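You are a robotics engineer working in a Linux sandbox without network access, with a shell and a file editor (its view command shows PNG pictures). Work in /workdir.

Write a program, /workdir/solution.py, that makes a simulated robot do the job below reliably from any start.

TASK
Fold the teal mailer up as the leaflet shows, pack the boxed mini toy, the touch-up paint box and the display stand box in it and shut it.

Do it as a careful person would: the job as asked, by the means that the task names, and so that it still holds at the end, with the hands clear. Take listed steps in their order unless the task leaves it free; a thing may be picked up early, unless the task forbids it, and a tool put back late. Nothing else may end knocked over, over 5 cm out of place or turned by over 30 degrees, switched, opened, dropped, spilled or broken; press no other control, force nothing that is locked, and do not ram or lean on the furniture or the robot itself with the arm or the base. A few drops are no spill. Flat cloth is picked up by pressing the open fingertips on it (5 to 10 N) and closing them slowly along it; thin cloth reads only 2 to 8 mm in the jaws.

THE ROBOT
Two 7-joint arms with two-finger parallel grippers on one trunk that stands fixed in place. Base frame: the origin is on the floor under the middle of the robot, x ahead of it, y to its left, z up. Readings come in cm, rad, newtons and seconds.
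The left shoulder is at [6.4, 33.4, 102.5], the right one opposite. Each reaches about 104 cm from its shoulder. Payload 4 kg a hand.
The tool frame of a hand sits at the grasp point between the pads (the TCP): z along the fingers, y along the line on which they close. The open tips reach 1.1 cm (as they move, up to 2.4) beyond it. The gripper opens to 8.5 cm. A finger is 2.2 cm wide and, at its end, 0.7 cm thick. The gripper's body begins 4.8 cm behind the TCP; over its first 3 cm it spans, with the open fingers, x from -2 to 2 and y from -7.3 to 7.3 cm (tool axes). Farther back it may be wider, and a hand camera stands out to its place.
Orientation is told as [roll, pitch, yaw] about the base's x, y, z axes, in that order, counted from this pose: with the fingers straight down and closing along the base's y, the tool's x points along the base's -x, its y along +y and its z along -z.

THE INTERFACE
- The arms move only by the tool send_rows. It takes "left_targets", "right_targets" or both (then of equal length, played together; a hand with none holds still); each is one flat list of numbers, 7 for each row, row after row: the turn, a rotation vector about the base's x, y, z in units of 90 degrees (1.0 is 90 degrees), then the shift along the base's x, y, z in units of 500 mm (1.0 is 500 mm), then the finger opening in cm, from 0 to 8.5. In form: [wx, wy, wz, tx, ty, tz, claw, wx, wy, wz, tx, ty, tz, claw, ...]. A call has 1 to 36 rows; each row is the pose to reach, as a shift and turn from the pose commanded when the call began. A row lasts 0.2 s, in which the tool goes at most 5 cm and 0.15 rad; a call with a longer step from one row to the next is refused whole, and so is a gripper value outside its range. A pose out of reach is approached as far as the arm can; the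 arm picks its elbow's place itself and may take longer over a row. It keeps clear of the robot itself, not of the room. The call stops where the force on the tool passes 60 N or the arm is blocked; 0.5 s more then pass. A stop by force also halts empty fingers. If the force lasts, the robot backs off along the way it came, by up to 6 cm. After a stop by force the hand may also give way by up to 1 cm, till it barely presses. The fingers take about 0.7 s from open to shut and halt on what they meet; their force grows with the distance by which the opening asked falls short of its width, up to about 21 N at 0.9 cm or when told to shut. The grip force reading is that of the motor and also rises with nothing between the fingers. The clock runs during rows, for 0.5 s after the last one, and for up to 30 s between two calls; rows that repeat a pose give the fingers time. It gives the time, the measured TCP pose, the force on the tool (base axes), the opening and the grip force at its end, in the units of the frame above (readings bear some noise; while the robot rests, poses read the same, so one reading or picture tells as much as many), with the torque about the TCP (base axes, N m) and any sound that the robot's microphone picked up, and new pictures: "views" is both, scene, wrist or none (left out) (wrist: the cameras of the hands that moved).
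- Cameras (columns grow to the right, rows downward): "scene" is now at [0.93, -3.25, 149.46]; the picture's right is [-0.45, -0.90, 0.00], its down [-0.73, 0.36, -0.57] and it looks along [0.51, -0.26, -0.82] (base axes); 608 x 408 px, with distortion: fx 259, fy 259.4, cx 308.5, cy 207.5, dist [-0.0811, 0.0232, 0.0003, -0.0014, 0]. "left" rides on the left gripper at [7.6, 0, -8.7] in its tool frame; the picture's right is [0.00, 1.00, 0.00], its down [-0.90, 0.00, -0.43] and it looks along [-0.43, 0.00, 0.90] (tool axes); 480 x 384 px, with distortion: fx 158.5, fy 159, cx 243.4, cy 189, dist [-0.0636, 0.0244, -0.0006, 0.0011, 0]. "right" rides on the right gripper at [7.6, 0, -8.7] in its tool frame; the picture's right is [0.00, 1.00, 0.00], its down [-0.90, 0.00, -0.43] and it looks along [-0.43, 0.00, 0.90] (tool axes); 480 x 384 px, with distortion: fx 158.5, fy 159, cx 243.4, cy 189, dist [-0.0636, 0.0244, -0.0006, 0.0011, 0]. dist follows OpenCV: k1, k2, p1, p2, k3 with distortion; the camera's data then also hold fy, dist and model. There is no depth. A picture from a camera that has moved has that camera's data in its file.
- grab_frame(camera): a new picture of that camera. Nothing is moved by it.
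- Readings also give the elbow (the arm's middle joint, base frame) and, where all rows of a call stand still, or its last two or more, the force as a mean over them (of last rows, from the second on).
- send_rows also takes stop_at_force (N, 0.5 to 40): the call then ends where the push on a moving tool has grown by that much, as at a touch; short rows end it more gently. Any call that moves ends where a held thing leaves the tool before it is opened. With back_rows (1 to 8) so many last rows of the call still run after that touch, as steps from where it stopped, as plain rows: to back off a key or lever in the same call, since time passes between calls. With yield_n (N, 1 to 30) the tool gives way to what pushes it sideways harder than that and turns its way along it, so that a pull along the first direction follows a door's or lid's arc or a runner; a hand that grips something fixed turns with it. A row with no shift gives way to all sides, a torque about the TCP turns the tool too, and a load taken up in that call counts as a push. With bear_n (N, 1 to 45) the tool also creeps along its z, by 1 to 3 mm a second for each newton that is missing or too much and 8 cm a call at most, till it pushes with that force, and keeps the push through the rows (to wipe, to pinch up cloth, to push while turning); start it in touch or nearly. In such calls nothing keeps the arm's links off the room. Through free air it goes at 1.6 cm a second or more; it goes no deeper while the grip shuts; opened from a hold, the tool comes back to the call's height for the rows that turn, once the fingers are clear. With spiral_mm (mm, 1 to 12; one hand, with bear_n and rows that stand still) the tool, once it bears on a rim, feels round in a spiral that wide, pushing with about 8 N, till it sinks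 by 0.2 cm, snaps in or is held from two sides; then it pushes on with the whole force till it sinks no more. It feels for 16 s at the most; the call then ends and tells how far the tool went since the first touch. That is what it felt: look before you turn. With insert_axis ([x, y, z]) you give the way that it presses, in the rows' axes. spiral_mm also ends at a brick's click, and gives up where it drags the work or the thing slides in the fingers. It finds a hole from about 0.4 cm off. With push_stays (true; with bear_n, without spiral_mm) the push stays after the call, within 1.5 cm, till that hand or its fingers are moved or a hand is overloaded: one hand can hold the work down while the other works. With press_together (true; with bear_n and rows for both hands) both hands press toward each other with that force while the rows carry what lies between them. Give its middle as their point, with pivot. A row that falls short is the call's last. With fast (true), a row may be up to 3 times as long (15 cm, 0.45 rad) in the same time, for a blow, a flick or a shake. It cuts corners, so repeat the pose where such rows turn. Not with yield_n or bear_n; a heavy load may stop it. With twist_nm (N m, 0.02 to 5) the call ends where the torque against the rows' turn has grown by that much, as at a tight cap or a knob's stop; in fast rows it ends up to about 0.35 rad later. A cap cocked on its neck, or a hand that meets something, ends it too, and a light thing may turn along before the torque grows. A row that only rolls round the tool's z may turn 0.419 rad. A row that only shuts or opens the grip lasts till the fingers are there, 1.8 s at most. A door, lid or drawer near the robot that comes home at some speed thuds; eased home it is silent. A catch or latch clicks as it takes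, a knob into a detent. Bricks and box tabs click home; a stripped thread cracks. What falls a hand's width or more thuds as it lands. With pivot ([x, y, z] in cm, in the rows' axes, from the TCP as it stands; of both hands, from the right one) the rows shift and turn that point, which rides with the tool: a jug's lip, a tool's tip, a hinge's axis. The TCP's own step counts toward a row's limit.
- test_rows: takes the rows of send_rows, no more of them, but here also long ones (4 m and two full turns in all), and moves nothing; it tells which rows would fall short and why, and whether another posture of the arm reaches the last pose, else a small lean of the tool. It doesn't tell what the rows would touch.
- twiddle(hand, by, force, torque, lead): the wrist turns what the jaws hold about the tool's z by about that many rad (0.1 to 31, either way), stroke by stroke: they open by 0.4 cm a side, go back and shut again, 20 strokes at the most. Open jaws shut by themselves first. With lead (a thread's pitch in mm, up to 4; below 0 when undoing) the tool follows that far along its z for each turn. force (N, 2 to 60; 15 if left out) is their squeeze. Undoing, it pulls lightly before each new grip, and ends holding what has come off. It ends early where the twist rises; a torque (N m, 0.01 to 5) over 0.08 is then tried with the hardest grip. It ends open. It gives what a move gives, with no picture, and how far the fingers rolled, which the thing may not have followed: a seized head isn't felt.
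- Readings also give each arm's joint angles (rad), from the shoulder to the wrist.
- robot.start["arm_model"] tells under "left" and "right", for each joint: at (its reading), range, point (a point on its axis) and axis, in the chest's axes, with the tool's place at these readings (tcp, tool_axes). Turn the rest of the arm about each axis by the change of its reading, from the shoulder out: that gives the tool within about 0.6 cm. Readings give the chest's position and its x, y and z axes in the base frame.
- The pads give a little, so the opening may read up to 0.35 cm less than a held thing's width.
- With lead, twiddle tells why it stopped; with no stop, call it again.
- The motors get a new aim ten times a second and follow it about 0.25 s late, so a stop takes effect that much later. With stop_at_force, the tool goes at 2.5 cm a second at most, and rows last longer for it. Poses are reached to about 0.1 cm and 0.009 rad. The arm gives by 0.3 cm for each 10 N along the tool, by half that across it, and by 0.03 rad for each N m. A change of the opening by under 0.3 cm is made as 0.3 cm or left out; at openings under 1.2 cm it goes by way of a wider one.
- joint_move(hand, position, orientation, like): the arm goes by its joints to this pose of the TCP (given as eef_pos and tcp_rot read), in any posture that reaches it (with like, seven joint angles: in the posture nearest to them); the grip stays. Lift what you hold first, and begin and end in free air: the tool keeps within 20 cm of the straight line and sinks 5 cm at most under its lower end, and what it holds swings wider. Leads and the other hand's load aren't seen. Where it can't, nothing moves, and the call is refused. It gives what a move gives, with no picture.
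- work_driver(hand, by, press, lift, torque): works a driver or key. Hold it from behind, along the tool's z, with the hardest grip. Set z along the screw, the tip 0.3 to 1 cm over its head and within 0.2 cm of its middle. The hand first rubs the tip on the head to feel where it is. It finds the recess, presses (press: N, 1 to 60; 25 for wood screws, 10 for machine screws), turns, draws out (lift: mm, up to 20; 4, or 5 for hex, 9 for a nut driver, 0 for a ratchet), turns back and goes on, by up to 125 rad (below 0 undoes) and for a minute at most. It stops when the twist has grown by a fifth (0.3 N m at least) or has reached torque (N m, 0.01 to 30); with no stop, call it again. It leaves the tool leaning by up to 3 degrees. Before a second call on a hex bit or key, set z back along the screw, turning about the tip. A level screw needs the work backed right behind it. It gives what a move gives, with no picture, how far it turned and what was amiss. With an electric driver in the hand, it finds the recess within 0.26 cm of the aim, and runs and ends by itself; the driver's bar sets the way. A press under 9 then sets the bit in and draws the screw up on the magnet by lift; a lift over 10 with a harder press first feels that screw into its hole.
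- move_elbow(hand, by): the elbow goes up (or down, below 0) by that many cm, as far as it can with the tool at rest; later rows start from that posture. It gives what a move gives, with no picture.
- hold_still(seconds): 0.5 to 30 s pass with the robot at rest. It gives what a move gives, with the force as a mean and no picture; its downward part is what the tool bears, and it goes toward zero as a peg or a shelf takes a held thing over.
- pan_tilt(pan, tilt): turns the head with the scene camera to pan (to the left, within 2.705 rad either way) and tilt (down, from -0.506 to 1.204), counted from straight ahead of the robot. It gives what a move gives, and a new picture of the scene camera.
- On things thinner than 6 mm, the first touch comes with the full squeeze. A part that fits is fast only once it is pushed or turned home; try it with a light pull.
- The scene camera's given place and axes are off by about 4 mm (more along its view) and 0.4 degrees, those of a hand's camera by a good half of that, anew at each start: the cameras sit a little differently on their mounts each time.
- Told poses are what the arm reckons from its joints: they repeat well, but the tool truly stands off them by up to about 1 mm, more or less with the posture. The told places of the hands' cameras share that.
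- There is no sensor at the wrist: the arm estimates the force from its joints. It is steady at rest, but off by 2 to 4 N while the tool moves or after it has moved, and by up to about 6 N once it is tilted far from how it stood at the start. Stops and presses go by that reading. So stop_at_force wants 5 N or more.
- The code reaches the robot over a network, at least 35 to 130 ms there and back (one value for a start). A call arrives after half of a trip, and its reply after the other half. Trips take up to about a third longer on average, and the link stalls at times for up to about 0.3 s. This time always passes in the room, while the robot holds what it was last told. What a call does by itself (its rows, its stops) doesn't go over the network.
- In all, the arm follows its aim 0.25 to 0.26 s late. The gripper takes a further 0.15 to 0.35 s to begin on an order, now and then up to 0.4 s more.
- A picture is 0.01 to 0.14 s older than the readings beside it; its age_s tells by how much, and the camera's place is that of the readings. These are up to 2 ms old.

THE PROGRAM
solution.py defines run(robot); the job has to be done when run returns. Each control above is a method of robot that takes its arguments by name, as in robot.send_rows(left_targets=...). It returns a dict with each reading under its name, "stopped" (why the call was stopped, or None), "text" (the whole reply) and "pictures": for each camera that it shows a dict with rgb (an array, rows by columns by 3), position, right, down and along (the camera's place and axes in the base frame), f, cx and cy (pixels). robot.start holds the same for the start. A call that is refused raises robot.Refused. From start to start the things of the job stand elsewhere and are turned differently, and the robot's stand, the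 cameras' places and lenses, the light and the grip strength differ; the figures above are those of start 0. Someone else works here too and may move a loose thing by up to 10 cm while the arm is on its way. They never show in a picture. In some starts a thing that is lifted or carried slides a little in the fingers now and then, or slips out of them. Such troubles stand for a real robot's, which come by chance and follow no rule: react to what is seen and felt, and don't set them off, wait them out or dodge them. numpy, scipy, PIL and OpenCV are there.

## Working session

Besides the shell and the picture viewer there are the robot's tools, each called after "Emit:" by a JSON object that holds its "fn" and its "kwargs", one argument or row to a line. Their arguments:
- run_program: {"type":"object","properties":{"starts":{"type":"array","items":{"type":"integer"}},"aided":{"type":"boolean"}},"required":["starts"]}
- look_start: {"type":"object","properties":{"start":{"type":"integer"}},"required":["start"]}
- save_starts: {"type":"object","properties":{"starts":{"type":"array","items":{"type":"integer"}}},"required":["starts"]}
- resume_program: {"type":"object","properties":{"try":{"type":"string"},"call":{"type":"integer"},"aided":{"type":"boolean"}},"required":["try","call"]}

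Start 0 reads:
time_s: 0.0
left_eef_pos: [37.62, 0.4, 102.54]
left_tcp_rot: [0.0, 0.0, -0.002]
left_contact_force: [0.0, 0.0, 0.0]
left_moment: [0.0, 0.0, 0.0]
left_gripper_width: 8.53
left_gripper_force: 0.1
left_joint angles: [0.784, 0.368, -0.021, 1.47, 0.007, 1.304, 2.337]
left_elbow: [17.1, 22.7, 141.81]
right_eef_pos: [47.44, -45.16, 102.39]
right_tcp_rot: [0.0, -0.002, 0.0]
right_contact_force: [0.0, 0.0, 0.0]
right_moment: [0.0, 0.0, 0.0]
right_gripper_width: 8.53
right_gripper_force: 0.1
right_joint angles: [0.442, 0.459, 1.107, 1.574, -0.417, 1.367, -2.431]
right_elbow: [23.72, -25.6, 139.9]
chest position: [-0.01, -0.01, 102.48]
chest axes: [[1.0, 0.0, 0.0], [0.0, 1.0, 0.0], [0.0, 0.0, 1.0]]
head pan, tilt: [-0.463, 0.958]
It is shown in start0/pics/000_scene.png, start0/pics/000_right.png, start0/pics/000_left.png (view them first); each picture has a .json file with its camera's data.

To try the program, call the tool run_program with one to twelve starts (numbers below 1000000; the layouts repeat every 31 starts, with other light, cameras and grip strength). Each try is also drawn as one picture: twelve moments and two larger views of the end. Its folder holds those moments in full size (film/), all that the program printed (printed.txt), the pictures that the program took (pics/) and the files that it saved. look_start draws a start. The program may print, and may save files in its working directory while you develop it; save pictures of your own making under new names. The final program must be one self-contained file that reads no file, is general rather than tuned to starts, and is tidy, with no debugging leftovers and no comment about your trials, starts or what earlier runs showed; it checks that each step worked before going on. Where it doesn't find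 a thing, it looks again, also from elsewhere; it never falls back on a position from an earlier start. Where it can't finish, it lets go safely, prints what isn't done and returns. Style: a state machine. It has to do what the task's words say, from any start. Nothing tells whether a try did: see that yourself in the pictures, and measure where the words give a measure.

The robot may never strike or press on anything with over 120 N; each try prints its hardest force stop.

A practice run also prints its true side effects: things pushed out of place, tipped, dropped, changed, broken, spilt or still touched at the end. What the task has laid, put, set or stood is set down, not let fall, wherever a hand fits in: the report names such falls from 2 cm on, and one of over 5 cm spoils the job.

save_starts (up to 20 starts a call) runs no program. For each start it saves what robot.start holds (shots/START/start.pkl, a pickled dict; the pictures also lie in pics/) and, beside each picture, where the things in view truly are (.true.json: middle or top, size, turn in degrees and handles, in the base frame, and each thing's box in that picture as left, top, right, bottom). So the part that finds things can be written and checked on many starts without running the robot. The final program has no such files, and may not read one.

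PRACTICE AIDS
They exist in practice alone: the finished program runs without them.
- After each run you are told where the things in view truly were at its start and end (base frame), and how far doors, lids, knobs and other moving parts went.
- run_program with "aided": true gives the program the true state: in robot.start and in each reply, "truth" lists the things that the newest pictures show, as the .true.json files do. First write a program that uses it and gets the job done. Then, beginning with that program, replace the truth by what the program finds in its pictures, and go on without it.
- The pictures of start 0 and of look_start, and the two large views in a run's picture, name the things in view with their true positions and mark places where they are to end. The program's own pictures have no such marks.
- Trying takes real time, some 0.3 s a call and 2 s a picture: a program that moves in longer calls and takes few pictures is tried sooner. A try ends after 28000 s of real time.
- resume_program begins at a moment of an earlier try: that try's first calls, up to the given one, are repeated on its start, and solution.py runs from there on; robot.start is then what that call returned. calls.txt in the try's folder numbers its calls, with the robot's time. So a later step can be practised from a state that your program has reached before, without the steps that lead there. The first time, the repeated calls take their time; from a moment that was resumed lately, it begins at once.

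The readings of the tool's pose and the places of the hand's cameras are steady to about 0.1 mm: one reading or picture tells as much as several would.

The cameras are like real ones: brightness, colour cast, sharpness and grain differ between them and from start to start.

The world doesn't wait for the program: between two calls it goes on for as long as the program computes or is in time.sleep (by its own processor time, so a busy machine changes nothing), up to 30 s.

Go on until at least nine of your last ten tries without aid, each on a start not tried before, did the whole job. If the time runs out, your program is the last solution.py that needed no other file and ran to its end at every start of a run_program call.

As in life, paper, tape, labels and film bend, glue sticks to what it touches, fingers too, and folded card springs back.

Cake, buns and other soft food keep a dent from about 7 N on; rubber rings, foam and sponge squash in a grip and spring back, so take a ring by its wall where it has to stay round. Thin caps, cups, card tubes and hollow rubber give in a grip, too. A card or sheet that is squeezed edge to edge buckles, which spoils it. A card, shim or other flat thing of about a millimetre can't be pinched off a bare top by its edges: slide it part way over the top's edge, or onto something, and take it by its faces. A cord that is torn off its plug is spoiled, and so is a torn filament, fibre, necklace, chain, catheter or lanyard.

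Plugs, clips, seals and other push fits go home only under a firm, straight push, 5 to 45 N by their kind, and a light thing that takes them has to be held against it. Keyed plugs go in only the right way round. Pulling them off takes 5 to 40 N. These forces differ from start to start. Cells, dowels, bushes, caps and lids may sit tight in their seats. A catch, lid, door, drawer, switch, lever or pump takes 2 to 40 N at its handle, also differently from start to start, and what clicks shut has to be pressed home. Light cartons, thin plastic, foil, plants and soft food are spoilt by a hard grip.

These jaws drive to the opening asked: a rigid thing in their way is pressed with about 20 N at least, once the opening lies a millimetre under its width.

```bash
cd /workdir; ls -laR . | head -50; cat start0/pics/*.json; nproc; free -g; python3 -V
```

```text
.:
total 16
drwxr-xr-x  4 agent agent 4096 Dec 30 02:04 .
drwxr-xr-x 22 root  root  4096 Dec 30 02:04 ..
drwxr-xr-x  2 agent agent 4096 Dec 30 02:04 pics
drwxr-xr-x  3 agent agent 4096 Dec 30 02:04 start0

./pics:
total 8
drwxr-xr-x 2 agent agent 4096 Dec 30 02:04 .
drwxr-xr-x 4 agent agent 4096 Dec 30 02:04 ..

./start0:
total 12
drwxr-xr-x 3 agent agent 4096 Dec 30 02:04 .
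drwxr-xr-x 4 agent agent 4096 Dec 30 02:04 ..
drwxr-xr-x 2 agent agent 4096 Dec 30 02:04 pics

./start0/pics:
total 844
drwxr-xr-x 2 agent agent   4096 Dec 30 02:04 .
drwxr-xr-x 3 agent agent   4096 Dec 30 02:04 ..
-rw-r--r-- 1 agent agent    270 Jan  1  1970 000_left.json
-rw-r--r-- 1 agent agent 240991 Jan  1  1970 000_left.png
-rw-r--r-- 1 agent agent    270 Jan  1  1970 000_right.json
-rw-r--r-- 1 agent agent 262494 Jan  1  1970 000_right.png
-rw-r--r-- 1 agent agent    275 Jan  1  1970 000_scene.json
-rw-r--r-- 1 agent agent 333749 Jan  1  1970 000_scene.png
{"position": [30.01, 0.4, 111.23], "right": [0.0039, 1.0, 0.0009], "down": [0.9025, -0.004, 0.4306], "along": [0.4306, -0.0009, -0.9025], "f": 158.5, "cx": 243.4, "cy": 189.0, "fy": 159.0, "dist": [-0.0636, 0.0244, -0.0006, 0.0011, 0], "model": "radial", "age_s": 0.032}{"position": [39.83, -45.17, 111.06], "right": [0.0023, 1.0, 0.0022], "down": [0.9022, -0.003, 0.4315], "along": [0.4315, 0.001, -0.9021], "f": 158.5, "cx": 243.4, "cy": 189.0, "fy": 159.0, "dist": [-0.0636, 0.0244, -0.0006, 0.0011, 0], "model": "radial", "age_s": 0.03}{"position": [0.93, -3.25, 149.46], "right": [-0.4458, -0.8951, 0.0], "down": [-0.7325, 0.3648, -0.5748], "along": [0.5146, -0.2563, -0.8183], "f": 259.0, "cx": 308.5, "cy": 207.5, "fy": 259.4, "dist": [-0.0811, 0.0232, 0.0003, -0.0014, 0], "model": "radial", "age_s": 0.039}2
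               total        used        free      shared  buff/cache   available
Mem:               3           0           3           0           0           3
Swap:              0           0           0
Python 3.13.15
```

View /workdir/start0/pics/000_scene.png

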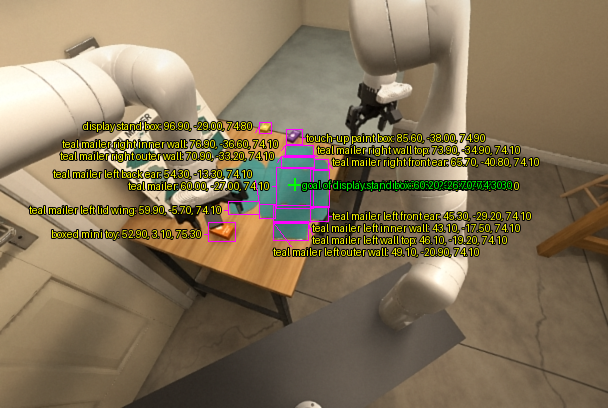

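View /workdir/start0/pics/000_right.png

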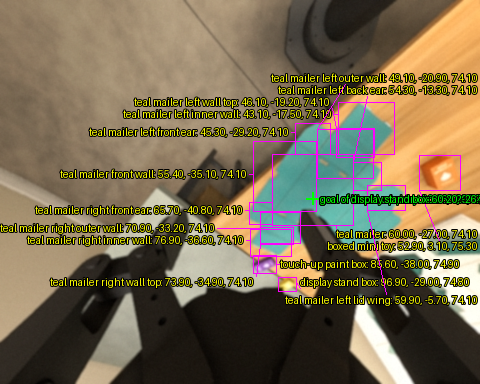

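View /workdir/start0/pics/000_left.png

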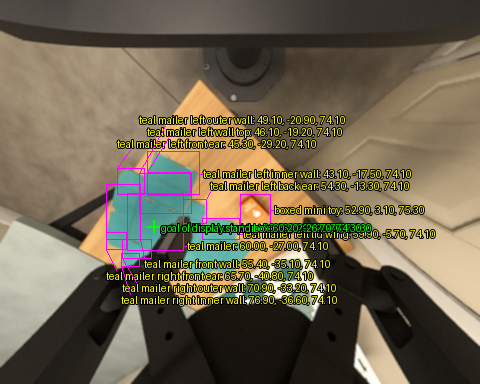

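Emit:
{"fn": "save_starts", "kwargs": {
  "starts": [0,1,2,3,4,5,6,7,8,9,10,11,12,13,14,15,16,17,18,19]
}}

```text
shots/0: start.pkl, pics/000_scene.true.json, pics/000_right.true.json, pics/000_left.true.json
shots/1: start.pkl, pics/000_scene.true.json, pics/000_right.true.json, pics/000_left.true.json
shots/2: start.pkl, pics/000_scene.true.json, pics/000_right.true.json, pics/000_left.true.json
shots/3: start.pkl, pics/000_scene.true.json, pics/000_right.true.json, pics/000_left.true.json
shots/4: start.pkl, pics/000_scene.true.json, pics/000_right.true.json, pics/000_left.true.json
shots/5: start.pkl, pics/000_scene.true.json, pics/000_right.true.json, pics/000_left.true.json
shots/6: start.pkl, pics/000_scene.true.json, pics/000_right.true.json, pics/000_left.true.json
shots/7: start.pkl, pics/000_scene.true.json, pics/000_right.true.json, pics/000_left.true.json
shots/8: start.pkl, pics/000_scene.true.json, pics/000_right.true.json, pics/000_left.true.json
shots/9: start.pkl, pics/000_scene.true.json, pics/000_right.true.json, pics/000_left.true.json
shots/10: start.pkl, pics/000_scene.true.json, pics/000_right.true.json, pics/000_left.true.json
shots/11: start.pkl, pics/000_scene.true.json, pics/000_right.true.json, pics/000_left.true.json
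shots/12: start.pkl, pics/000_scene.true.json, pics/000_right.true.json, pics/000_left.true.json
shots/13: start.pkl, pics/000_scene.true.json, pics/000_right.true.json, pics/000_left.true.json
shots/14: start.pkl, pics/000_scene.true.json, pics/000_right.true.json, pics/000_left.true.json
shots/15: start.pkl, pics/000_scene.true.json, pics/000_right.true.json, pics/000_left.true.json
shots/16: start.pkl, pics/000_scene.true.json, pics/000_right.true.json, pics/000_left.true.json
shots/17: start.pkl, pics/000_scene.true.json, pics/000_right.true.json, pics/000_left.true.json
shots/18: start.pkl, pics/000_scene.true.json, pics/000_right.true.json, pics/000_left.true.json
shots/19: start.pkl, pics/000_scene.true.json, pics/000_right.true.json, pics/000_left.true.json
```

Emit:
{"fn": "save_starts", "kwargs": {
  "starts": [20,21,22,23,24,25,26,27,28,29,30]
}}

```text
shots/20: start.pkl, pics/000_scene.true.json, pics/000_right.true.json, pics/000_left.true.json
shots/21: start.pkl, pics/000_scene.true.json, pics/000_right.true.json, pics/000_left.true.json
shots/22: start.pkl, pics/000_scene.true.json, pics/000_right.true.json, pics/000_left.true.json
shots/23: start.pkl, pics/000_scene.true.json, pics/000_right.true.json, pics/000_left.true.json
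shots/24: start.pkl, pics/000_scene.true.json, pics/000_right.true.json, pics/000_left.true.json
shots/25: start.pkl, pics/000_scene.true.json, pics/000_right.true.json, pics/000_left.true.json
shots/26: start.pkl, pics/000_scene.true.json, pics/000_right.true.json, pics/000_left.true.json
shots/27: start.pkl, pics/000_scene.true.json, pics/000_right.true.json, pics/000_left.true.json
shots/28: start.pkl, pics/000_scene.true.json, pics/000_right.true.json, pics/000_left.true.json
shots/29: start.pkl, pics/000_scene.true.json, pics/000_right.true.json, pics/000_left.true.json
shots/30: start.pkl, pics/000_scene.true.json, pics/000_right.true.json, pics/000_left.true.json
```

```bash
cd /workdir; ls shots/0 shots/0/pics; cat shots/0/pics/000_scene.true.json; echo; python3 -c "
import pickle
d=pickle.load(open('shots/0/start.pkl','rb'))
for k,v in d.items():
    if k=='pictures':
        for c,p in v.items(): print(c,{a:(b if a!='rgb' else b.shape) for a,b in p.items()})
    else: print(k,':',v)
"; pip list 2>/dev/null
```

```text
shots/0:
pics
start.pkl

shots/0/pics:
000_left.json
000_left.png
000_left.true.json
000_right.json
000_right.png
000_right.true.json
000_scene.json
000_scene.png
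000_scene.true.json
{"time_s": 0.0, "things": [{"name": "teal mailer", "centre": [60.0, -27.0, 74.1], "size": [18.6, 12.3, 0.3], "yaw": -29.0, "tilt": 0, "foot_top_z": [74.0, 74.3], "box": [276, 167, 313, 208]}, {"name": "boxed mini toy", "centre": [52.9, 3.1, 75.3], "size": [4.2, 7.5, 2.6], "yaw": 132.0, "tilt": 0, "foot_top_z": [74.0, 76.6], "box": [208, 222, 235, 241]}, {"name": "teal mailer inside", "top": [60.2, -26.7, 74.3], "size": [14.2, 9.6], "yaw": -29.0}, {"name": "touch-up paint box", "centre": [85.6, -38.0, 74.9], "size": [3.6, 7.0, 1.8], "yaw": -147.0, "tilt": 0, "foot_top_z": [74.0, 75.8], "box": [286, 129, 302, 144]}, {"name": "display stand box", "centre": [96.9, -29.0, 74.8], "size": [3.6, 5.0, 1.6], "yaw": -135.0, "tilt": 0, "foot_top_z": [74.0, 75.6], "box": [259, 122, 271, 133]}, {"name": "teal mailer front wall", "centre": [55.4, -35.1, 74.1], "moves": "turns", "axis": [-0.87, 0.49, 0.0], "pivot": [57.0, -32.4, 74.1], "now": 0.0, "shut_open": [90.0, 0.0], "box": [310, 169, 329, 207]}, {"name": "teal mailer left front ear", "centre": [45.3, -29.2, 74.1], "handles": [[43.5, -27.8, 74.1]], "moves": "turns", "axis": [0.49, 0.87, 0.0], "pivot": [47.6, -30.8, 74.1], "now": -0.0, "shut_open": [90.0, 0.0], "box": [310, 206, 328, 221]}, {"name": "teal mailer right front ear", "centre": [65.7, -40.8, 74.1], "handles": [[67.8, -41.5, 74.1]], "moves": "turns", "axis": [-0.49, -0.87, 0.0], "pivot": [63.2, -39.6, 74.1], "now": -0.0, "shut_open": [90.0, 0.0], "box": [314, 159, 328, 170]}, {"name": "teal mailer left inner wall", "centre": [43.1, -17.5, 74.1], "handles": [[41.1, -16.3, 74.1]], "moves": "turns", "axis": [0.49, 0.87, 0.0], "pivot": [45.8, -19.0, 74.1], "now": 0.0, "shut_open": [90.0, 0.0], "box": [273, 222, 308, 240]}, {"name": "teal mailer left wall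 top", "centre": [46.1, -19.2, 74.1], "moves": "turns", "axis": [0.49, 0.87, 0.0], "pivot": [46.4, -19.3, 74.1], "now": 0.0, "shut_open": [90.0, 0.0], "box": [274, 221, 308, 223]}, {"name": "teal mailer left back ear", "centre": [54.3, -13.3, 74.1], "handles": [[52.2, -12.5, 74.1]], "moves": "turns", "axis": [0.49, 0.87, 0.0], "pivot": [56.8, -14.5, 74.1], "now": 0.0, "shut_open": [90.0, 0.0], "box": [259, 204, 275, 218]}, {"name": "teal mailer left lid wing", "centre": [59.9, -5.7, 74.1], "handles": [[58.6, -3.5, 74.1]], "moves": "turns", "axis": [0.49, 0.87, 0.0], "pivot": [61.9, -7.1, 74.1], "now": 0.0, "shut_open": [90.0, 0.0], "box": [228, 201, 259, 214]}, {"name": "teal mailer left outer wall", "centre": [49.1, -20.9, 74.1], "moves": "turns", "axis": [0.49, 0.87, 0.0], "pivot": [51.9, -22.4, 74.1], "now": 0.0, "shut_open": [90.0, 0.0], "box": [273, 205, 310, 222]}, {"name": "teal mailer right outer wall", "centre": [70.9, -33.2, 74.1], "moves": "turns", "axis": [-0.49, -0.87, 0.0], "pivot": [68.1, -31.6, 74.1], "now": 0.0, "shut_open": [90.0, 0.0], "box": [281, 156, 314, 168]}, {"name": "teal mailer right wall top", "centre": [73.9, -34.9, 74.1], "moves": "turns", "axis": [-0.49, -0.87, 0.0], "pivot": [73.6, -34.7, 74.1], "now": 0.0, "shut_open": [90.0, 0.0], "box": [284, 155, 313, 157]}, {"name": "teal mailer right inner wall", "centre": [76.9, -36.6, 74.1], "handles": [[78.9, -37.7, 74.1]], "moves": "turns", "axis": [-0.49, -0.87, 0.0], "pivot": [74.2, -35.1, 74.1], "now": 0.0, "shut_open": [90.0, 0.0], "box": [285, 145, 313, 156]}]}
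stopped : None
text : time_s: 0.0
left_eef_pos: [37.62, 0.4, 102.54]
left_tcp_rot: [0.0, 0.0, -0.002]
left_contact_force: [0.0, 0.0, 0.0]
left_moment: [0.0, 0.0, 0.0]
left_gripper_width: 8.53
left_gripper_force: 0.1
left_joint angles: [0.784, 0.368, -0.021, 1.47, 0.007, 1.304, 2.337]
left_elbow: [17.1, 22.7, 141.81]
right_eef_pos: [47.44, -45.16, 102.39]
right_tcp_rot: [0.0, -0.002, 0.0]
right_contact_force: [0.0, 0.0, 0.0]
right_moment: [0.0, 0.0, 0.0]
right_gripper_width: 8.53
right_gripper_force: 0.1
right_joint angles: [0.442, 0.459, 1.107, 1.574, -0.417, 1.367, -2.431]
right_elbow: [23.72, -25.6, 139.9]
chest position: [-0.01, -0.01, 102.48]
chest axes: [[1.0, 0.0, 0.0], [0.0, 1.0, 0.0], [0.0, 0.0, 1.0]]
head pan, tilt: [-0.463, 0.958]
time_s : 0.0
left_eef_pos : [37.62, 0.4, 102.54]
left_tcp_rot : [0.0, 0.0, -0.002]
left_contact_force : [0.0, 0.0, 0.0]
left_moment : [0.0, 0.0, 0.0]
left_gripper_width : 8.53
left_gripper_force : 0.1
left_joint angles : [0.784, 0.368, -0.021, 1.47, 0.007, 1.304, 2.337]
left_elbow : [17.1, 22.7, 141.81]
right_eef_pos : [47.44, -45.16, 102.39]
right_tcp_rot : [0.0, -0.002, 0.0]
right_contact_force : [0.0, 0.0, 0.0]
right_moment : [0.0, 0.0, 0.0]
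right_gripper_width : 8.53
right_gripper_force : 0.1
right_joint angles : [0.442, 0.459, 1.107, 1.574, -0.417, 1.367, -2.431]
right_elbow : [23.72, -25.6, 139.9]
chest position : [-0.01, -0.01, 102.48]
chest axes : [[1.0, 0.0, 0.0], [0.0, 1.0, 0.0], [0.0, 0.0, 1.0]]
head pan, tilt : [-0.463, 0.958]
scene {'position': array([  0.93,  -3.25, 149.46]), 'right': array([-0.4458, -0.8951,  0.    ]), 'down': array([-0.7325,  0.3648, -0.5748]), 'along': array([ 0.5146, -0.2563, -0.8183]), 'f': 259.0, 'cx': 308.5, 'cy': 207.5, 'fy': 259.4, 'dist': array([-0.0811,  0.0232,  0.0003, -0.0014,  0.    ]), 'model': 'radial', 'age_s': 0.039, 'rgb': (408, 608, 3)}
right {'position': array([ 39.83, -45.17, 111.06]), 'right': array([0.0023, 1.    , 0.0022]), 'down': array([ 0.9022, -0.003 ,  0.4315]), 'along': array([ 0.4315,  0.001 , -0.9021]), 'f': 158.5, 'cx': 243.4, 'cy': 189.0, 'fy': 159.0, 'dist': array([-0.0636,  0.0244, -0.0006,  0.0011,  0.    ]), 'model': 'radial', 'age_s': 0.03, 'rgb': (384, 480, 3)}
left {'position': array([ 30.01,   0.4 , 111.23]), 'right': array([3.9e-03, 1.0e+00, 9.0e-04]), 'down': array([ 0.9025, -0.004 ,  0.4306]), 'along': array([ 4.306e-01, -9.000e-04, -9.025e-01]), 'f': 158.5, 'cx': 243.4, 'cy': 189.0, 'fy': 159.0, 'dist': array([-0.0636,  0.0244, -0.0006,  0.0011,  0.    ]), 'model': 'radial', 'age_s': 0.032, 'rgb': (384, 480, 3)}
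arm_model : {'left': {'at': [0.78365, 0.36757, -0.02042, 1.46922, 0.00785, 1.30463, 2.33769], 'range': [[-3.05433, 3.05433], [-2.19911, 2.19911], [-3.05433, 3.05433], [0.03491, 2.53073], [-3.05433, 3.05433], [-2.04204, 2.04204], [-3.05433, 3.05433]], 'point': [[6.0, 33.0, -12.84], [6.38, 33.38, 0.0], [12.18, 28.5, 19.63], [17.08, 22.72, 39.27], [30.56, 7.78, 33.8], [37.63, 0.4, 31.02], [37.63, 0.39, 14.27]], 'axis': [[0.0, 0.0, -1.0], [0.7059, 0.7083, 0.0], [0.2545, -0.2536, 0.9332], [0.7193, 0.6947, -0.0074], [0.6689, -0.6954, -0.2627], [0.7208, 0.6932, 0.0002], [0.0004, -0.0002, -1.0]], 'slides': [False, False, False, False, False, False, False], 'tcp': [37.63, 0.38, 0.07], 'tool_axes': [[-1.0, 0.001, -0.0004], [0.001, 1.0, -0.0002], [0.0004, -0.0002, -1.0]]}, 'right': {'at': [0.44139, 0.4592, 1.10671, 1.57499, -0.41783, 1.36677, -2.43177], 'range': [[-3.05433, 3.05433], [-2.19911, 2.19911], [-3.05433, 3.05433], [0.03491, 2.53073], [-3.05433, 3.05433], [-2.04204, 2.04204], [-3.05433, 3.05433]], 'point': [[6.0, -33.0, -12.84], [6.23, -33.49, 0.0], [14.93, -30.08, 18.86], [23.7, -25.62, 37.47], [39.53, -38.44, 33.0], [47.42, -45.18, 30.86], [47.45, -45.16, 14.12]], 'axis': [[0.0, 0.0, 1.0], [-0.4273, 0.9041, 0.0], [-0.4007, -0.1893, -0.8964], [0.5335, 0.7472, -0.3963], [-0.7432, 0.6378, 0.202], [0.6515, 0.7587, 0.0013], [-0.0012, -0.0006, 1.0]], 'slides': [False, False, False, False, False, False, False], 'tcp': [47.47, -45.15, -0.09], 'tool_axes': [[-1.0, -0.0004, -0.0012], [-0.0004, 1.0, 0.0006], [0.0012, 0.0006, -1.0]]}}
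```

```bash
cd /workdir; mkdir -p tmp; python3 -c "
from PIL import Image
for k in range(0,4):
    W=Image.new('RGB',(608*3,408*3))
    for i in range(9):
        n=k*9+i
        if n>30: break
        W.paste(Image.open(f'shots/{n}/pics/000_scene.png'),(608*(i%3),408*(i//3)))
    W.save(f'tmp/m{k}.png')
"
```

```text
(no output)
```

View /workdir/tmp/m0.png

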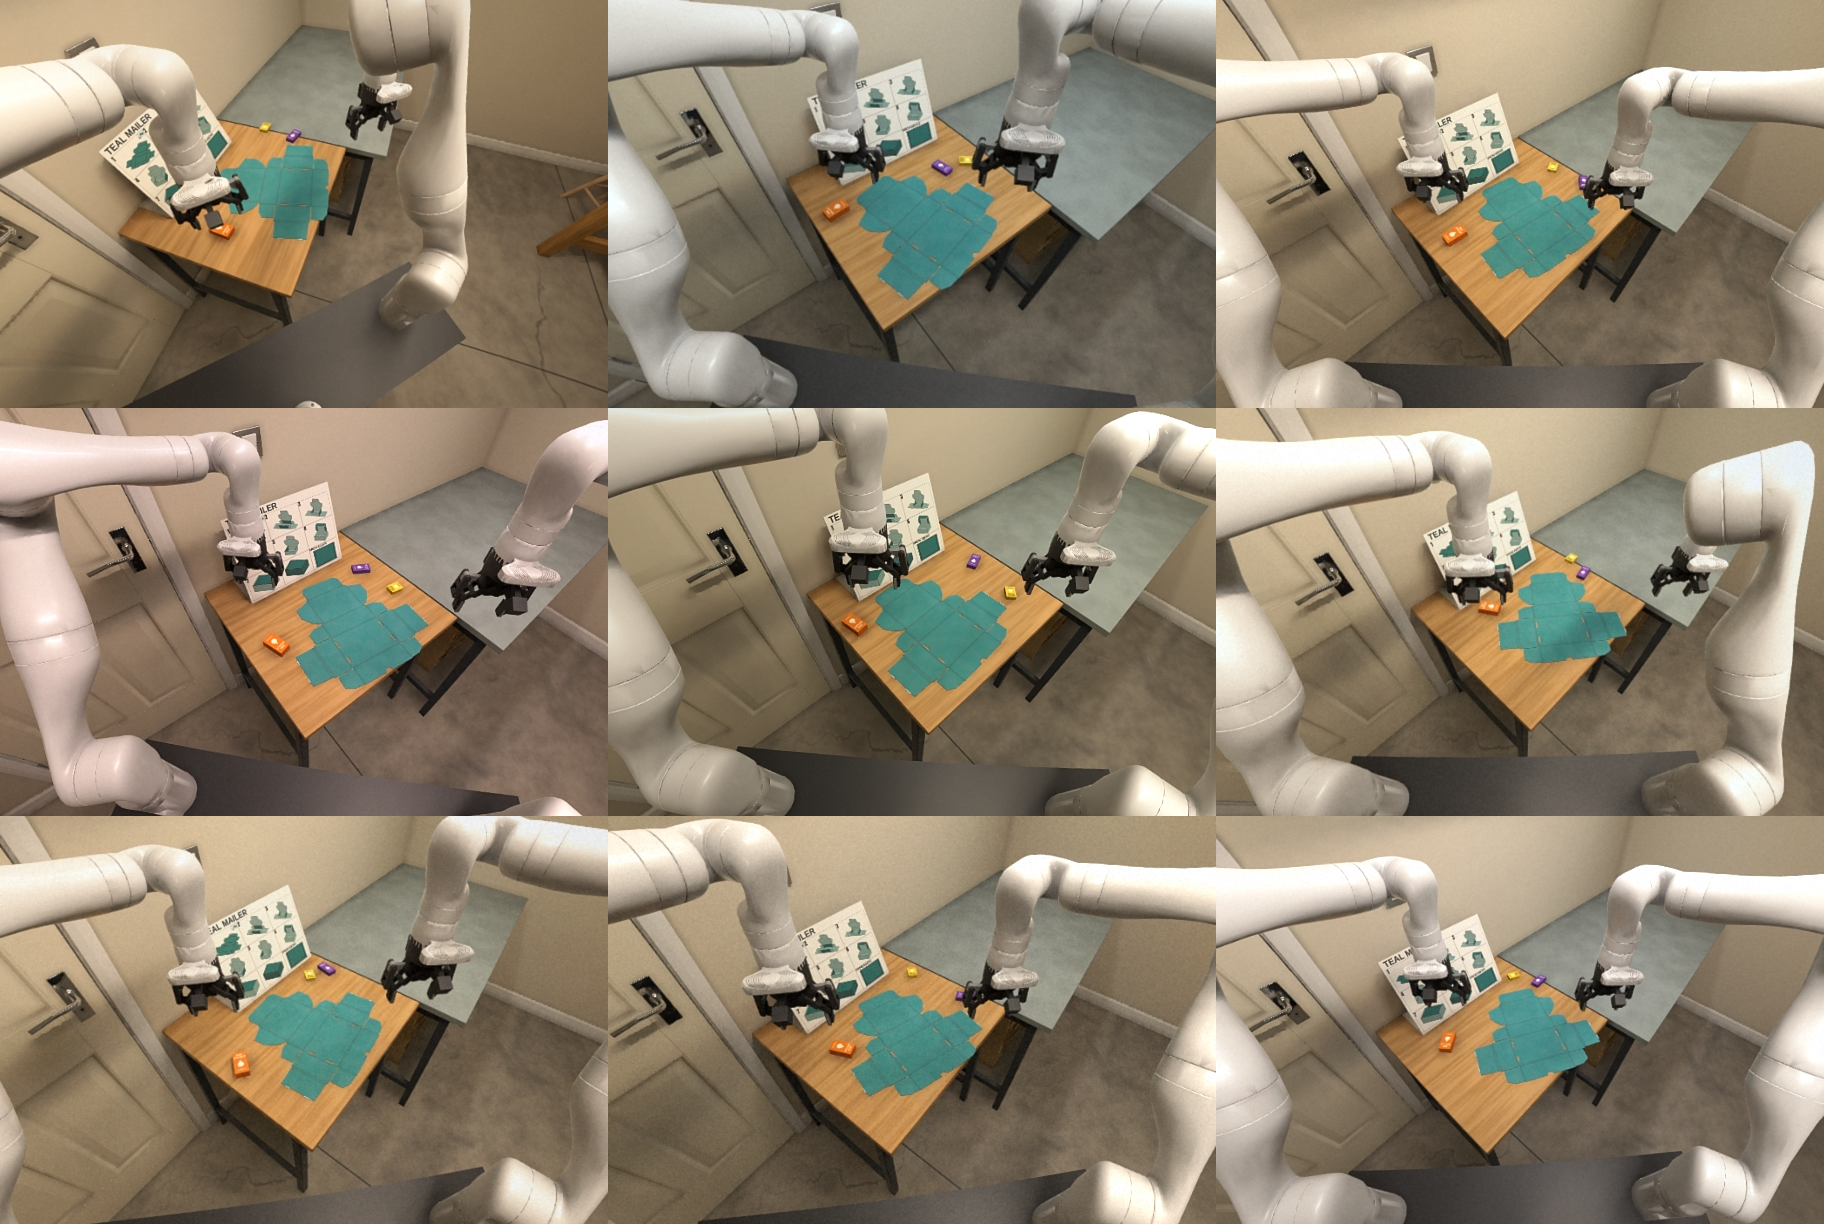

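```bash
cd /workdir; python3 -c "
import json,pickle
for n in range(31):
    T={}
    for c in ['scene','left','right']:
        for t in json.load(open(f'shots/{n}/pics/000_{c}.true.json'))['things']: T[t['name']]=t
    d=pickle.load(open(f'shots/{n}/start.pkl','rb'))
    print(n,d['head pan, tilt'],d['left_eef_pos'],d['right_eef_pos'])
    for k,t in T.items():
        if 'moves' not in t: print('    ',k,t.get('centre',t.get('top')),t['size'],t['yaw'])
"; python3 -m pip list 2>/dev/null; python3 -c "import mujoco"; python3 -c "import matplotlib"; python3 -c "import cv2,scipy,numpy;print(cv2.__version__,scipy.__version__,numpy.__version__)"; which gcc g++ cc
```

```text
0 [-0.463, 0.958] [37.62, 0.4, 102.54] [47.44, -45.16, 102.39]
     teal mailer [60.0, -27.0, 74.1] [18.6, 12.3, 0.3] -29.0
     boxed mini toy [52.9, 3.1, 75.3] [4.2, 7.5, 2.6] 132.0
     teal mailer inside [60.2, -26.7, 74.3] [14.2, 9.6] -29.0
     touch-up paint box [85.6, -38.0, 74.9] [3.6, 7.0, 1.8] -147.0
     display stand box [96.9, -29.0, 74.8] [3.6, 5.0, 1.6] -135.0
1 [0.145, 0.892] [49.42, 22.57, 99.4] [44.78, -10.45, 107.32]
     teal mailer [53.7, 1.0, 74.1] [18.6, 12.3, 0.3] -31.0
     boxed mini toy [56.6, 34.8, 75.3] [4.2, 7.5, 2.6] 51.0
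     teal mailer inside [53.9, 1.4, 74.3] [14.2, 9.6] -31.0
     touch-up paint box [81.0, 3.5, 74.9] [3.6, 7.0, 1.8] 146.0
     display stand box [86.0, -4.8, 74.8] [3.6, 5.0, 1.6] 8.0
2 [-0.005, 0.85] [49.91, 21.52, 99.93] [49.66, -21.99, 97.78]
     teal mailer [58.3, -6.7, 74.1] [18.6, 12.3, 0.3] -53.0
     boxed mini toy [55.7, 23.8, 75.3] [4.2, 7.5, 2.6] -139.0
     teal mailer inside [58.6, -6.4, 74.3] [14.2, 9.6] -53.0
     touch-up paint box [82.2, -23.7, 74.9] [3.6, 7.0, 1.8] 87.0
     display stand box [91.8, -11.9, 74.8] [3.6, 5.0, 1.6] -106.0
3 [0.145, 0.883] [53.84, 22.47, 98.11] [45.86, -29.3, 104.73]
     teal mailer [55.7, -9.2, 74.1] [18.6, 12.3, 0.3] -52.0
     boxed mini toy [49.4, 18.5, 75.3] [4.2, 7.5, 2.6] 152.0
     teal mailer inside [56.0, -9.0, 74.3] [14.2, 9.6] -52.0
     touch-up paint box [89.2, -6.7, 74.9] [3.6, 7.0, 1.8] -165.0
     display stand box [80.3, -19.5, 74.8] [3.6, 5.0, 1.6] 36.0
     mailer leaflet [86.0, 21.5, 88.2] [42.0, 15.5, 28.3] -45.0
4 [0.058, 0.909] [44.39, 11.83, 106.21] [47.25, -26.88, 103.58]
     teal mailer [53.2, -8.2, 74.1] [18.6, 12.3, 0.3] -42.0
     boxed mini toy [55.3, 23.3, 75.3] [4.2, 7.5, 2.6] 146.0
     teal mailer inside [53.5, -7.9, 74.3] [14.2, 9.6] -42.0
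     touch-up paint box [88.6, -17.1, 74.9] [3.6, 7.0, 1.8] -111.0
     display stand box [72.8, -29.2, 74.8] [3.6, 5.0, 1.6] 90.0
5 [-0.007, 0.888] [45.0, 9.59, 103.89] [53.48, -42.47, 97.14]
     teal mailer [57.5, -13.7, 74.1] [18.6, 12.3, 0.3] -84.0
     boxed mini toy [67.0, 12.6, 75.3] [4.2, 7.5, 2.6] -14.0
     teal mailer inside [57.9, -13.7, 74.3] [14.2, 9.6] -84.0
     touch-up paint box [86.7, -25.9, 74.9] [3.6, 7.0, 1.8] -122.0
     display stand box [96.4, -22.0, 74.8] [3.6, 5.0, 1.6] 49.0
6 [-0.127, 0.85] [52.55, 14.17, 101.07] [45.68, -29.4, 106.17]
     teal mailer [60.9, -17.1, 74.1] [18.6, 12.3, 0.3] -38.0
     boxed mini toy [54.0, 12.5, 75.3] [4.2, 7.5, 2.6] -81.0
     teal mailer inside [61.2, -16.7, 74.3] [14.2, 9.6] -38.0
     touch-up paint box [96.1, -20.8, 74.9] [3.6, 7.0, 1.8] -56.0
     display stand box [92.9, -13.5, 74.8] [3.6, 5.0, 1.6] 95.0
7 [-0.12, 0.836] [43.31, 15.47, 107.85] [48.13, -25.38, 100.39]
     teal mailer [59.1, -10.2, 74.1] [18.6, 12.3, 0.3] -62.0
     boxed mini toy [60.8, 14.9, 75.3] [4.2, 7.5, 2.6] 159.0
     teal mailer inside [59.4, -10.0, 74.3] [14.2, 9.6] -62.0
     touch-up paint box [80.3, -30.1, 74.9] [3.6, 7.0, 1.8] -22.0
     display stand box [97.4, -11.8, 74.8] [3.6, 5.0, 1.6] 93.0
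8 [-0.063, 0.874] [51.33, 17.77, 102.06] [48.91, -23.73, 100.63]
     teal mailer [55.3, -8.6, 74.1] [18.6, 12.3, 0.3] -75.0
     boxed mini toy [57.7, 24.3, 75.3] [4.2, 7.5, 2.6] 82.0
     teal mailer inside [55.7, -8.5, 74.3] [14.2, 9.6] -75.0
     touch-up paint box [89.9, -12.0, 74.9] [3.6, 7.0, 1.8] -131.0
     display stand box [94.2, -0.7, 74.8] [3.6, 5.0, 1.6] -158.0
9 [0.166, 0.951] [51.41, 17.58, 104.12] [48.11, -25.32, 107.94]
     teal mailer [51.8, -0.6, 74.1] [18.6, 12.3, 0.3] -40.0
     boxed mini toy [47.3, 25.4, 75.3] [4.2, 7.5, 2.6] 137.0
     teal mailer inside [52.0, -0.3, 74.3] [14.2, 9.6] -40.0
     touch-up paint box [75.6, -5.6, 74.9] [3.6, 7.0, 1.8] -156.0
     display stand box [78.2, -15.9, 74.8] [3.6, 5.0, 1.6] -1.0
     mailer leaflet [82.5, 25.1, 88.2] [42.0, 15.5, 28.3] -45.0
10 [0.005, 0.892] [53.46, 30.83, 99.8] [52.34, -14.55, 98.75]
     teal mailer [54.9, 7.8, 74.1] [18.6, 12.3, 0.3] -102.0
     boxed mini toy [79.4, 29.3, 75.3] [4.2, 7.5, 2.6] 50.0
     teal mailer inside [55.3, 7.7, 74.3] [14.2, 9.6] -102.0
     touch-up paint box [67.3, -20.1, 74.9] [3.6, 7.0, 1.8] -54.0
     display stand box [77.9, -20.0, 74.8] [3.6, 5.0, 1.6] 131.0
11 [-0.785, 0.716] [45.5, -6.68, 108.12] [44.57, -60.63, 104.72]
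     teal mailer [44.8, -46.8, 74.1] [18.6, 12.3, 0.3] -102.0
     boxed mini toy [63.2, -27.3, 75.3] [4.2, 7.5, 2.6] -119.0
     teal mailer inside [45.2, -46.9, 74.3] [14.2, 9.6] -102.0
     touch-up paint box [55.1, -70.1, 74.9] [3.6, 7.0, 1.8] -132.0
     display stand box [78.4, -65.7, 74.8] [3.6, 5.0, 1.6] -155.0
12 [-0.56, 0.869] [45.23, -8.33, 108.08] [35.2, -47.79, 107.19]
     teal mailer [36.9, -50.2, 74.1] [18.6, 12.3, 0.3] -80.0
     boxed mini toy [63.0, -27.8, 75.3] [4.2, 7.5, 2.6] 145.0
     teal mailer inside [37.3, -50.1, 74.3] [14.2, 9.6] -80.0
     touch-up paint box [57.3, -70.9, 74.9] [3.6, 7.0, 1.8] 117.0
     display stand box [72.3, -71.9, 74.8] [3.6, 5.0, 1.6] 162.0
13 [0.08, 0.859] [50.51, 20.09, 97.78] [42.82, -16.8, 106.69]
     teal mailer [56.8, -7.8, 74.1] [18.6, 12.3, 0.3] -44.0
     boxed mini toy [53.8, 30.2, 75.3] [4.2, 7.5, 2.6] -170.0
     teal mailer inside [57.0, -7.5, 74.3] [14.2, 9.6] -44.0
     touch-up paint box [80.0, -8.4, 74.9] [3.6, 7.0, 1.8] -113.0
     display stand box [91.9, -12.6, 74.8] [3.6, 5.0, 1.6] 61.0
     mailer leaflet [80.9, 27.5, 88.2] [42.0, 15.5, 28.3] -46.0
14 [0.04, 0.881] [45.1, 8.88, 105.49] [48.56, -24.44, 105.42]
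     teal mailer [55.2, -14.5, 74.1] [18.6, 12.3, 0.3] -49.0
     boxed mini toy [59.2, 21.4, 75.3] [4.2, 7.5, 2.6] 133.0
     teal mailer inside [55.5, -14.2, 74.3] [14.2, 9.6] -49.0
     touch-up paint box [90.3, -13.1, 74.9] [3.6, 7.0, 1.8] -77.0
     display stand box [82.8, -24.9, 74.8] [3.6, 5.0, 1.6] -141.0
15 [0.157, 0.883] [48.13, 25.14, 104.52] [49.07, -23.43, 102.97]
     teal mailer [53.0, 2.7, 74.1] [18.6, 12.3, 0.3] -53.0
     boxed mini toy [57.9, 32.9, 75.3] [4.2, 7.5, 2.6] -51.0
     teal mailer inside [53.3, 3.0, 74.3] [14.2, 9.6] -53.0
     touch-up paint box [93.3, -11.2, 74.9] [3.6, 7.0, 1.8] -63.0
     display stand box [82.4, -12.4, 74.8] [3.6, 5.0, 1.6] 28.0
16 [0.119, 0.874] [43.72, 14.27, 107.2] [50.15, -20.97, 102.21]
     teal mailer [56.4, -2.1, 74.1] [18.6, 12.3, 0.3] -21.0
     boxed mini toy [63.1, 35.6, 75.3] [4.2, 7.5, 2.6] -127.0
     teal mailer inside [56.5, -1.7, 74.3] [14.2, 9.6] -21.0
     touch-up paint box [95.3, -14.6, 74.9] [3.6, 7.0, 1.8] -1.0
     display stand box [86.1, -12.2, 74.8] [3.6, 5.0, 1.6] -34.0
17 [0.244, 0.915] [42.79, 16.83, 107.49] [43.54, -14.78, 107.2]
     teal mailer [53.4, -2.9, 74.1] [18.6, 12.3, 0.3] -40.0
     boxed mini toy [51.8, 32.5, 75.3] [4.2, 7.5, 2.6] 116.0
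     teal mailer inside [53.7, -2.6, 74.3] [14.2, 9.6] -40.0
     touch-up paint box [85.9, 3.9, 74.9] [3.6, 7.0, 1.8] -82.0
     display stand box [89.1, -3.7, 74.8] [3.6, 5.0, 1.6] 151.0
18 [0.211, 0.895] [48.24, 25.06, 101.26] [52.56, -13.89, 102.9]
     teal mailer [58.9, -0.2, 74.1] [18.6, 12.3, 0.3] -26.0
     boxed mini toy [48.3, 26.0, 75.3] [4.2, 7.5, 2.6] 23.0
     teal mailer inside [59.1, 0.1, 74.3] [14.2, 9.6] -26.0
     touch-up paint box [85.6, 6.9, 74.9] [3.6, 7.0, 1.8] -122.0
     display stand box [82.0, 0.5, 74.8] [3.6, 5.0, 1.6] -121.0
19 [0.588, 0.827] [43.38, 56.67, 101.08] [37.29, 5.2, 104.97]
     teal mailer [51.7, 31.3, 74.1] [18.6, 12.3, 0.3] -16.0
     boxed mini toy [38.9, 53.4, 75.3] [4.2, 7.5, 2.6] -16.0
     teal mailer inside [51.8, 31.7, 74.3] [14.2, 9.6] -16.0
     touch-up paint box [79.0, 39.9, 74.9] [3.6, 7.0, 1.8] 104.0
     display stand box [82.3, 63.3, 74.8] [3.6, 5.0, 1.6] -123.0
     mailer leaflet [55.6, 71.6, 88.2] [42.0, 15.5, 28.3] 1.0
20 [0.201, 0.799] [56.24, 27.77, 97.4] [50.13, -21.04, 98.05]
     teal mailer [54.6, 9.4, 74.1] [18.6, 12.3, 0.3] -81.0
     boxed mini toy [79.7, 30.5, 75.3] [4.2, 7.5, 2.6] 159.0
     teal mailer inside [55.0, 9.4, 74.3] [14.2, 9.6] -81.0
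     touch-up paint box [82.1, -14.7, 74.9] [3.6, 7.0, 1.8] -124.0
     display stand box [66.9, -25.7, 74.8] [3.6, 5.0, 1.6] 48.0
21 [0.077, 0.866] [42.79, 16.67, 107.9] [49.08, -23.35, 98.17]
     teal mailer [55.5, 1.6, 74.1] [18.6, 12.3, 0.3] -72.0
     boxed mini toy [82.6, 28.8, 75.3] [4.2, 7.5, 2.6] -33.0
     teal mailer inside [55.9, 1.7, 74.3] [14.2, 9.6] -72.0
     touch-up paint box [80.9, -13.9, 74.9] [3.6, 7.0, 1.8] -131.0
     display stand box [72.6, -19.1, 74.8] [3.6, 5.0, 1.6] 2.0
22 [0.117, 0.908] [49.37, 22.71, 104.13] [50.54, -20.08, 102.56]
     teal mailer [51.9, 4.5, 74.1] [18.6, 12.3, 0.3] -50.0
     boxed mini toy [51.0, 27.9, 75.3] [4.2, 7.5, 2.6] -168.0
     teal mailer inside [52.2, 4.7, 74.3] [14.2, 9.6] -50.0
     touch-up paint box [74.3, -0.5, 74.9] [3.6, 7.0, 1.8] -52.0
     display stand box [79.8, -7.3, 74.8] [3.6, 5.0, 1.6] 90.0
23 [0.009, 0.92] [45.5, 6.88, 103.66] [52.92, -33.65, 100.48]
     teal mailer [53.5, -14.4, 74.1] [18.6, 12.3, 0.3] -63.0
     boxed mini toy [57.9, 12.9, 75.3] [4.2, 7.5, 2.6] -42.0
     teal mailer inside [53.8, -14.2, 74.3] [14.2, 9.6] -63.0
     touch-up paint box [87.9, -13.9, 74.9] [3.6, 7.0, 1.8] 137.0
     display stand box [76.4, -29.6, 74.8] [3.6, 5.0, 1.6] 115.0
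24 [-0.016, 0.866] [52.75, 12.96, 100.79] [47.03, -27.32, 104.02]
     teal mailer [57.7, -19.0, 74.1] [18.6, 12.3, 0.3] -34.0
     boxed mini toy [62.4, 15.5, 75.3] [4.2, 7.5, 2.6] 155.0
     teal mailer inside [57.9, -18.7, 74.3] [14.2, 9.6] -34.0
     touch-up paint box [90.5, -18.1, 74.9] [3.6, 7.0, 1.8] 37.0
     display stand box [92.1, -32.5, 74.8] [3.6, 5.0, 1.6] 112.0
25 [-0.002, 0.874] [44.83, 10.27, 103.41] [47.31, -26.73, 103.0]
     teal mailer [56.3, -13.0, 74.1] [18.6, 12.3, 0.3] -40.0
     boxed mini toy [58.5, 27.8, 75.3] [4.2, 7.5, 2.6] 58.0
     teal mailer inside [56.6, -12.7, 74.3] [14.2, 9.6] -40.0
     touch-up paint box [87.6, -15.2, 74.9] [3.6, 7.0, 1.8] 39.0
     display stand box [86.2, -6.5, 74.8] [3.6, 5.0, 1.6] 138.0
26 [-0.073, 0.916] [45.51, 6.81, 104.55] [50.7, -36.9, 101.32]
     teal mailer [56.0, -17.0, 74.1] [18.6, 12.3, 0.3] -29.0
     boxed mini toy [41.5, 5.8, 75.3] [4.2, 7.5, 2.6] 70.0
     teal mailer inside [56.2, -16.6, 74.3] [14.2, 9.6] -29.0
     touch-up paint box [86.6, -10.1, 74.9] [3.6, 7.0, 1.8] -51.0
     display stand box [90.2, -28.5, 74.8] [3.6, 5.0, 1.6] 112.0
27 [0.138, 0.887] [47.95, 25.61, 103.58] [51.29, -18.0, 99.02]
     teal mailer [53.8, 3.1, 74.1] [18.6, 12.3, 0.3] -54.0
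     boxed mini toy [53.6, 29.6, 75.3] [4.2, 7.5, 2.6] -35.0
     teal mailer inside [54.1, 3.3, 74.3] [14.2, 9.6] -54.0
     touch-up paint box [91.3, -0.9, 74.9] [3.6, 7.0, 1.8] -167.0
     display stand box [73.5, -21.6, 74.8] [3.6, 5.0, 1.6] 116.0
28 [-0.003, 0.883] [43.46, 15.01, 105.1] [48.44, -24.81, 101.8]
     teal mailer [53.3, -9.3, 74.1] [18.6, 12.3, 0.3] -54.0
     boxed mini toy [49.7, 17.6, 75.3] [4.2, 7.5, 2.6] -81.0
     teal mailer inside [53.6, -9.1, 74.3] [14.2, 9.6] -54.0
     touch-up paint box [87.8, -5.2, 74.9] [3.6, 7.0, 1.8] 45.0
     display stand box [73.6, -18.6, 74.8] [3.6, 5.0, 1.6] 49.0
29 [0.176, 0.941] [50.35, 20.33, 100.86] [48.32, -24.88, 104.21]
     teal mailer [52.0, -2.3, 74.1] [18.6, 12.3, 0.3] -49.0
     boxed mini toy [54.9, 26.4, 75.3] [4.2, 7.5, 2.6] -94.0
     teal mailer inside [52.3, -2.1, 74.3] [14.2, 9.6] -49.0
     touch-up paint box [82.7, -4.3, 74.9] [3.6, 7.0, 1.8] 77.0
     display stand box [78.0, -16.8, 74.8] [3.6, 5.0, 1.6] 107.0
30 [0.162, 0.86] [50.2, 20.88, 99.98] [48.98, -23.62, 105.71]
     teal mailer [54.6, -2.5, 74.1] [18.6, 12.3, 0.3] -35.0
     boxed mini toy [56.1, 30.0, 75.3] [4.2, 7.5, 2.6] -165.0
     teal mailer inside [54.8, -2.2, 74.3] [14.2, 9.6] -35.0
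     touch-up paint box [76.7, -24.7, 74.9] [3.6, 7.0, 1.8] -116.0
     display stand box [80.5, -6.8, 74.8] [3.6, 5.0, 1.6] -128.0
4.12.0 1.16.1 2.3.5Traceback (most recent call last):
  File "<string>", line 1, in <module>
    import matplotlib
ModuleNotFoundError: No module named 'matplotlib'
which: no gcc in (/usr/local/sbin:/usr/local/bin:/usr/sbin:/usr/bin:/sbin:/bin)
which: no g++ in (/usr/local/sbin:/usr/local/bin:/usr/sbin:/usr/bin:/sbin:/bin)
which: no cc in (/usr/local/sbin:/usr/local/bin:/usr/sbin:/usr/bin:/sbin:/bin)
```

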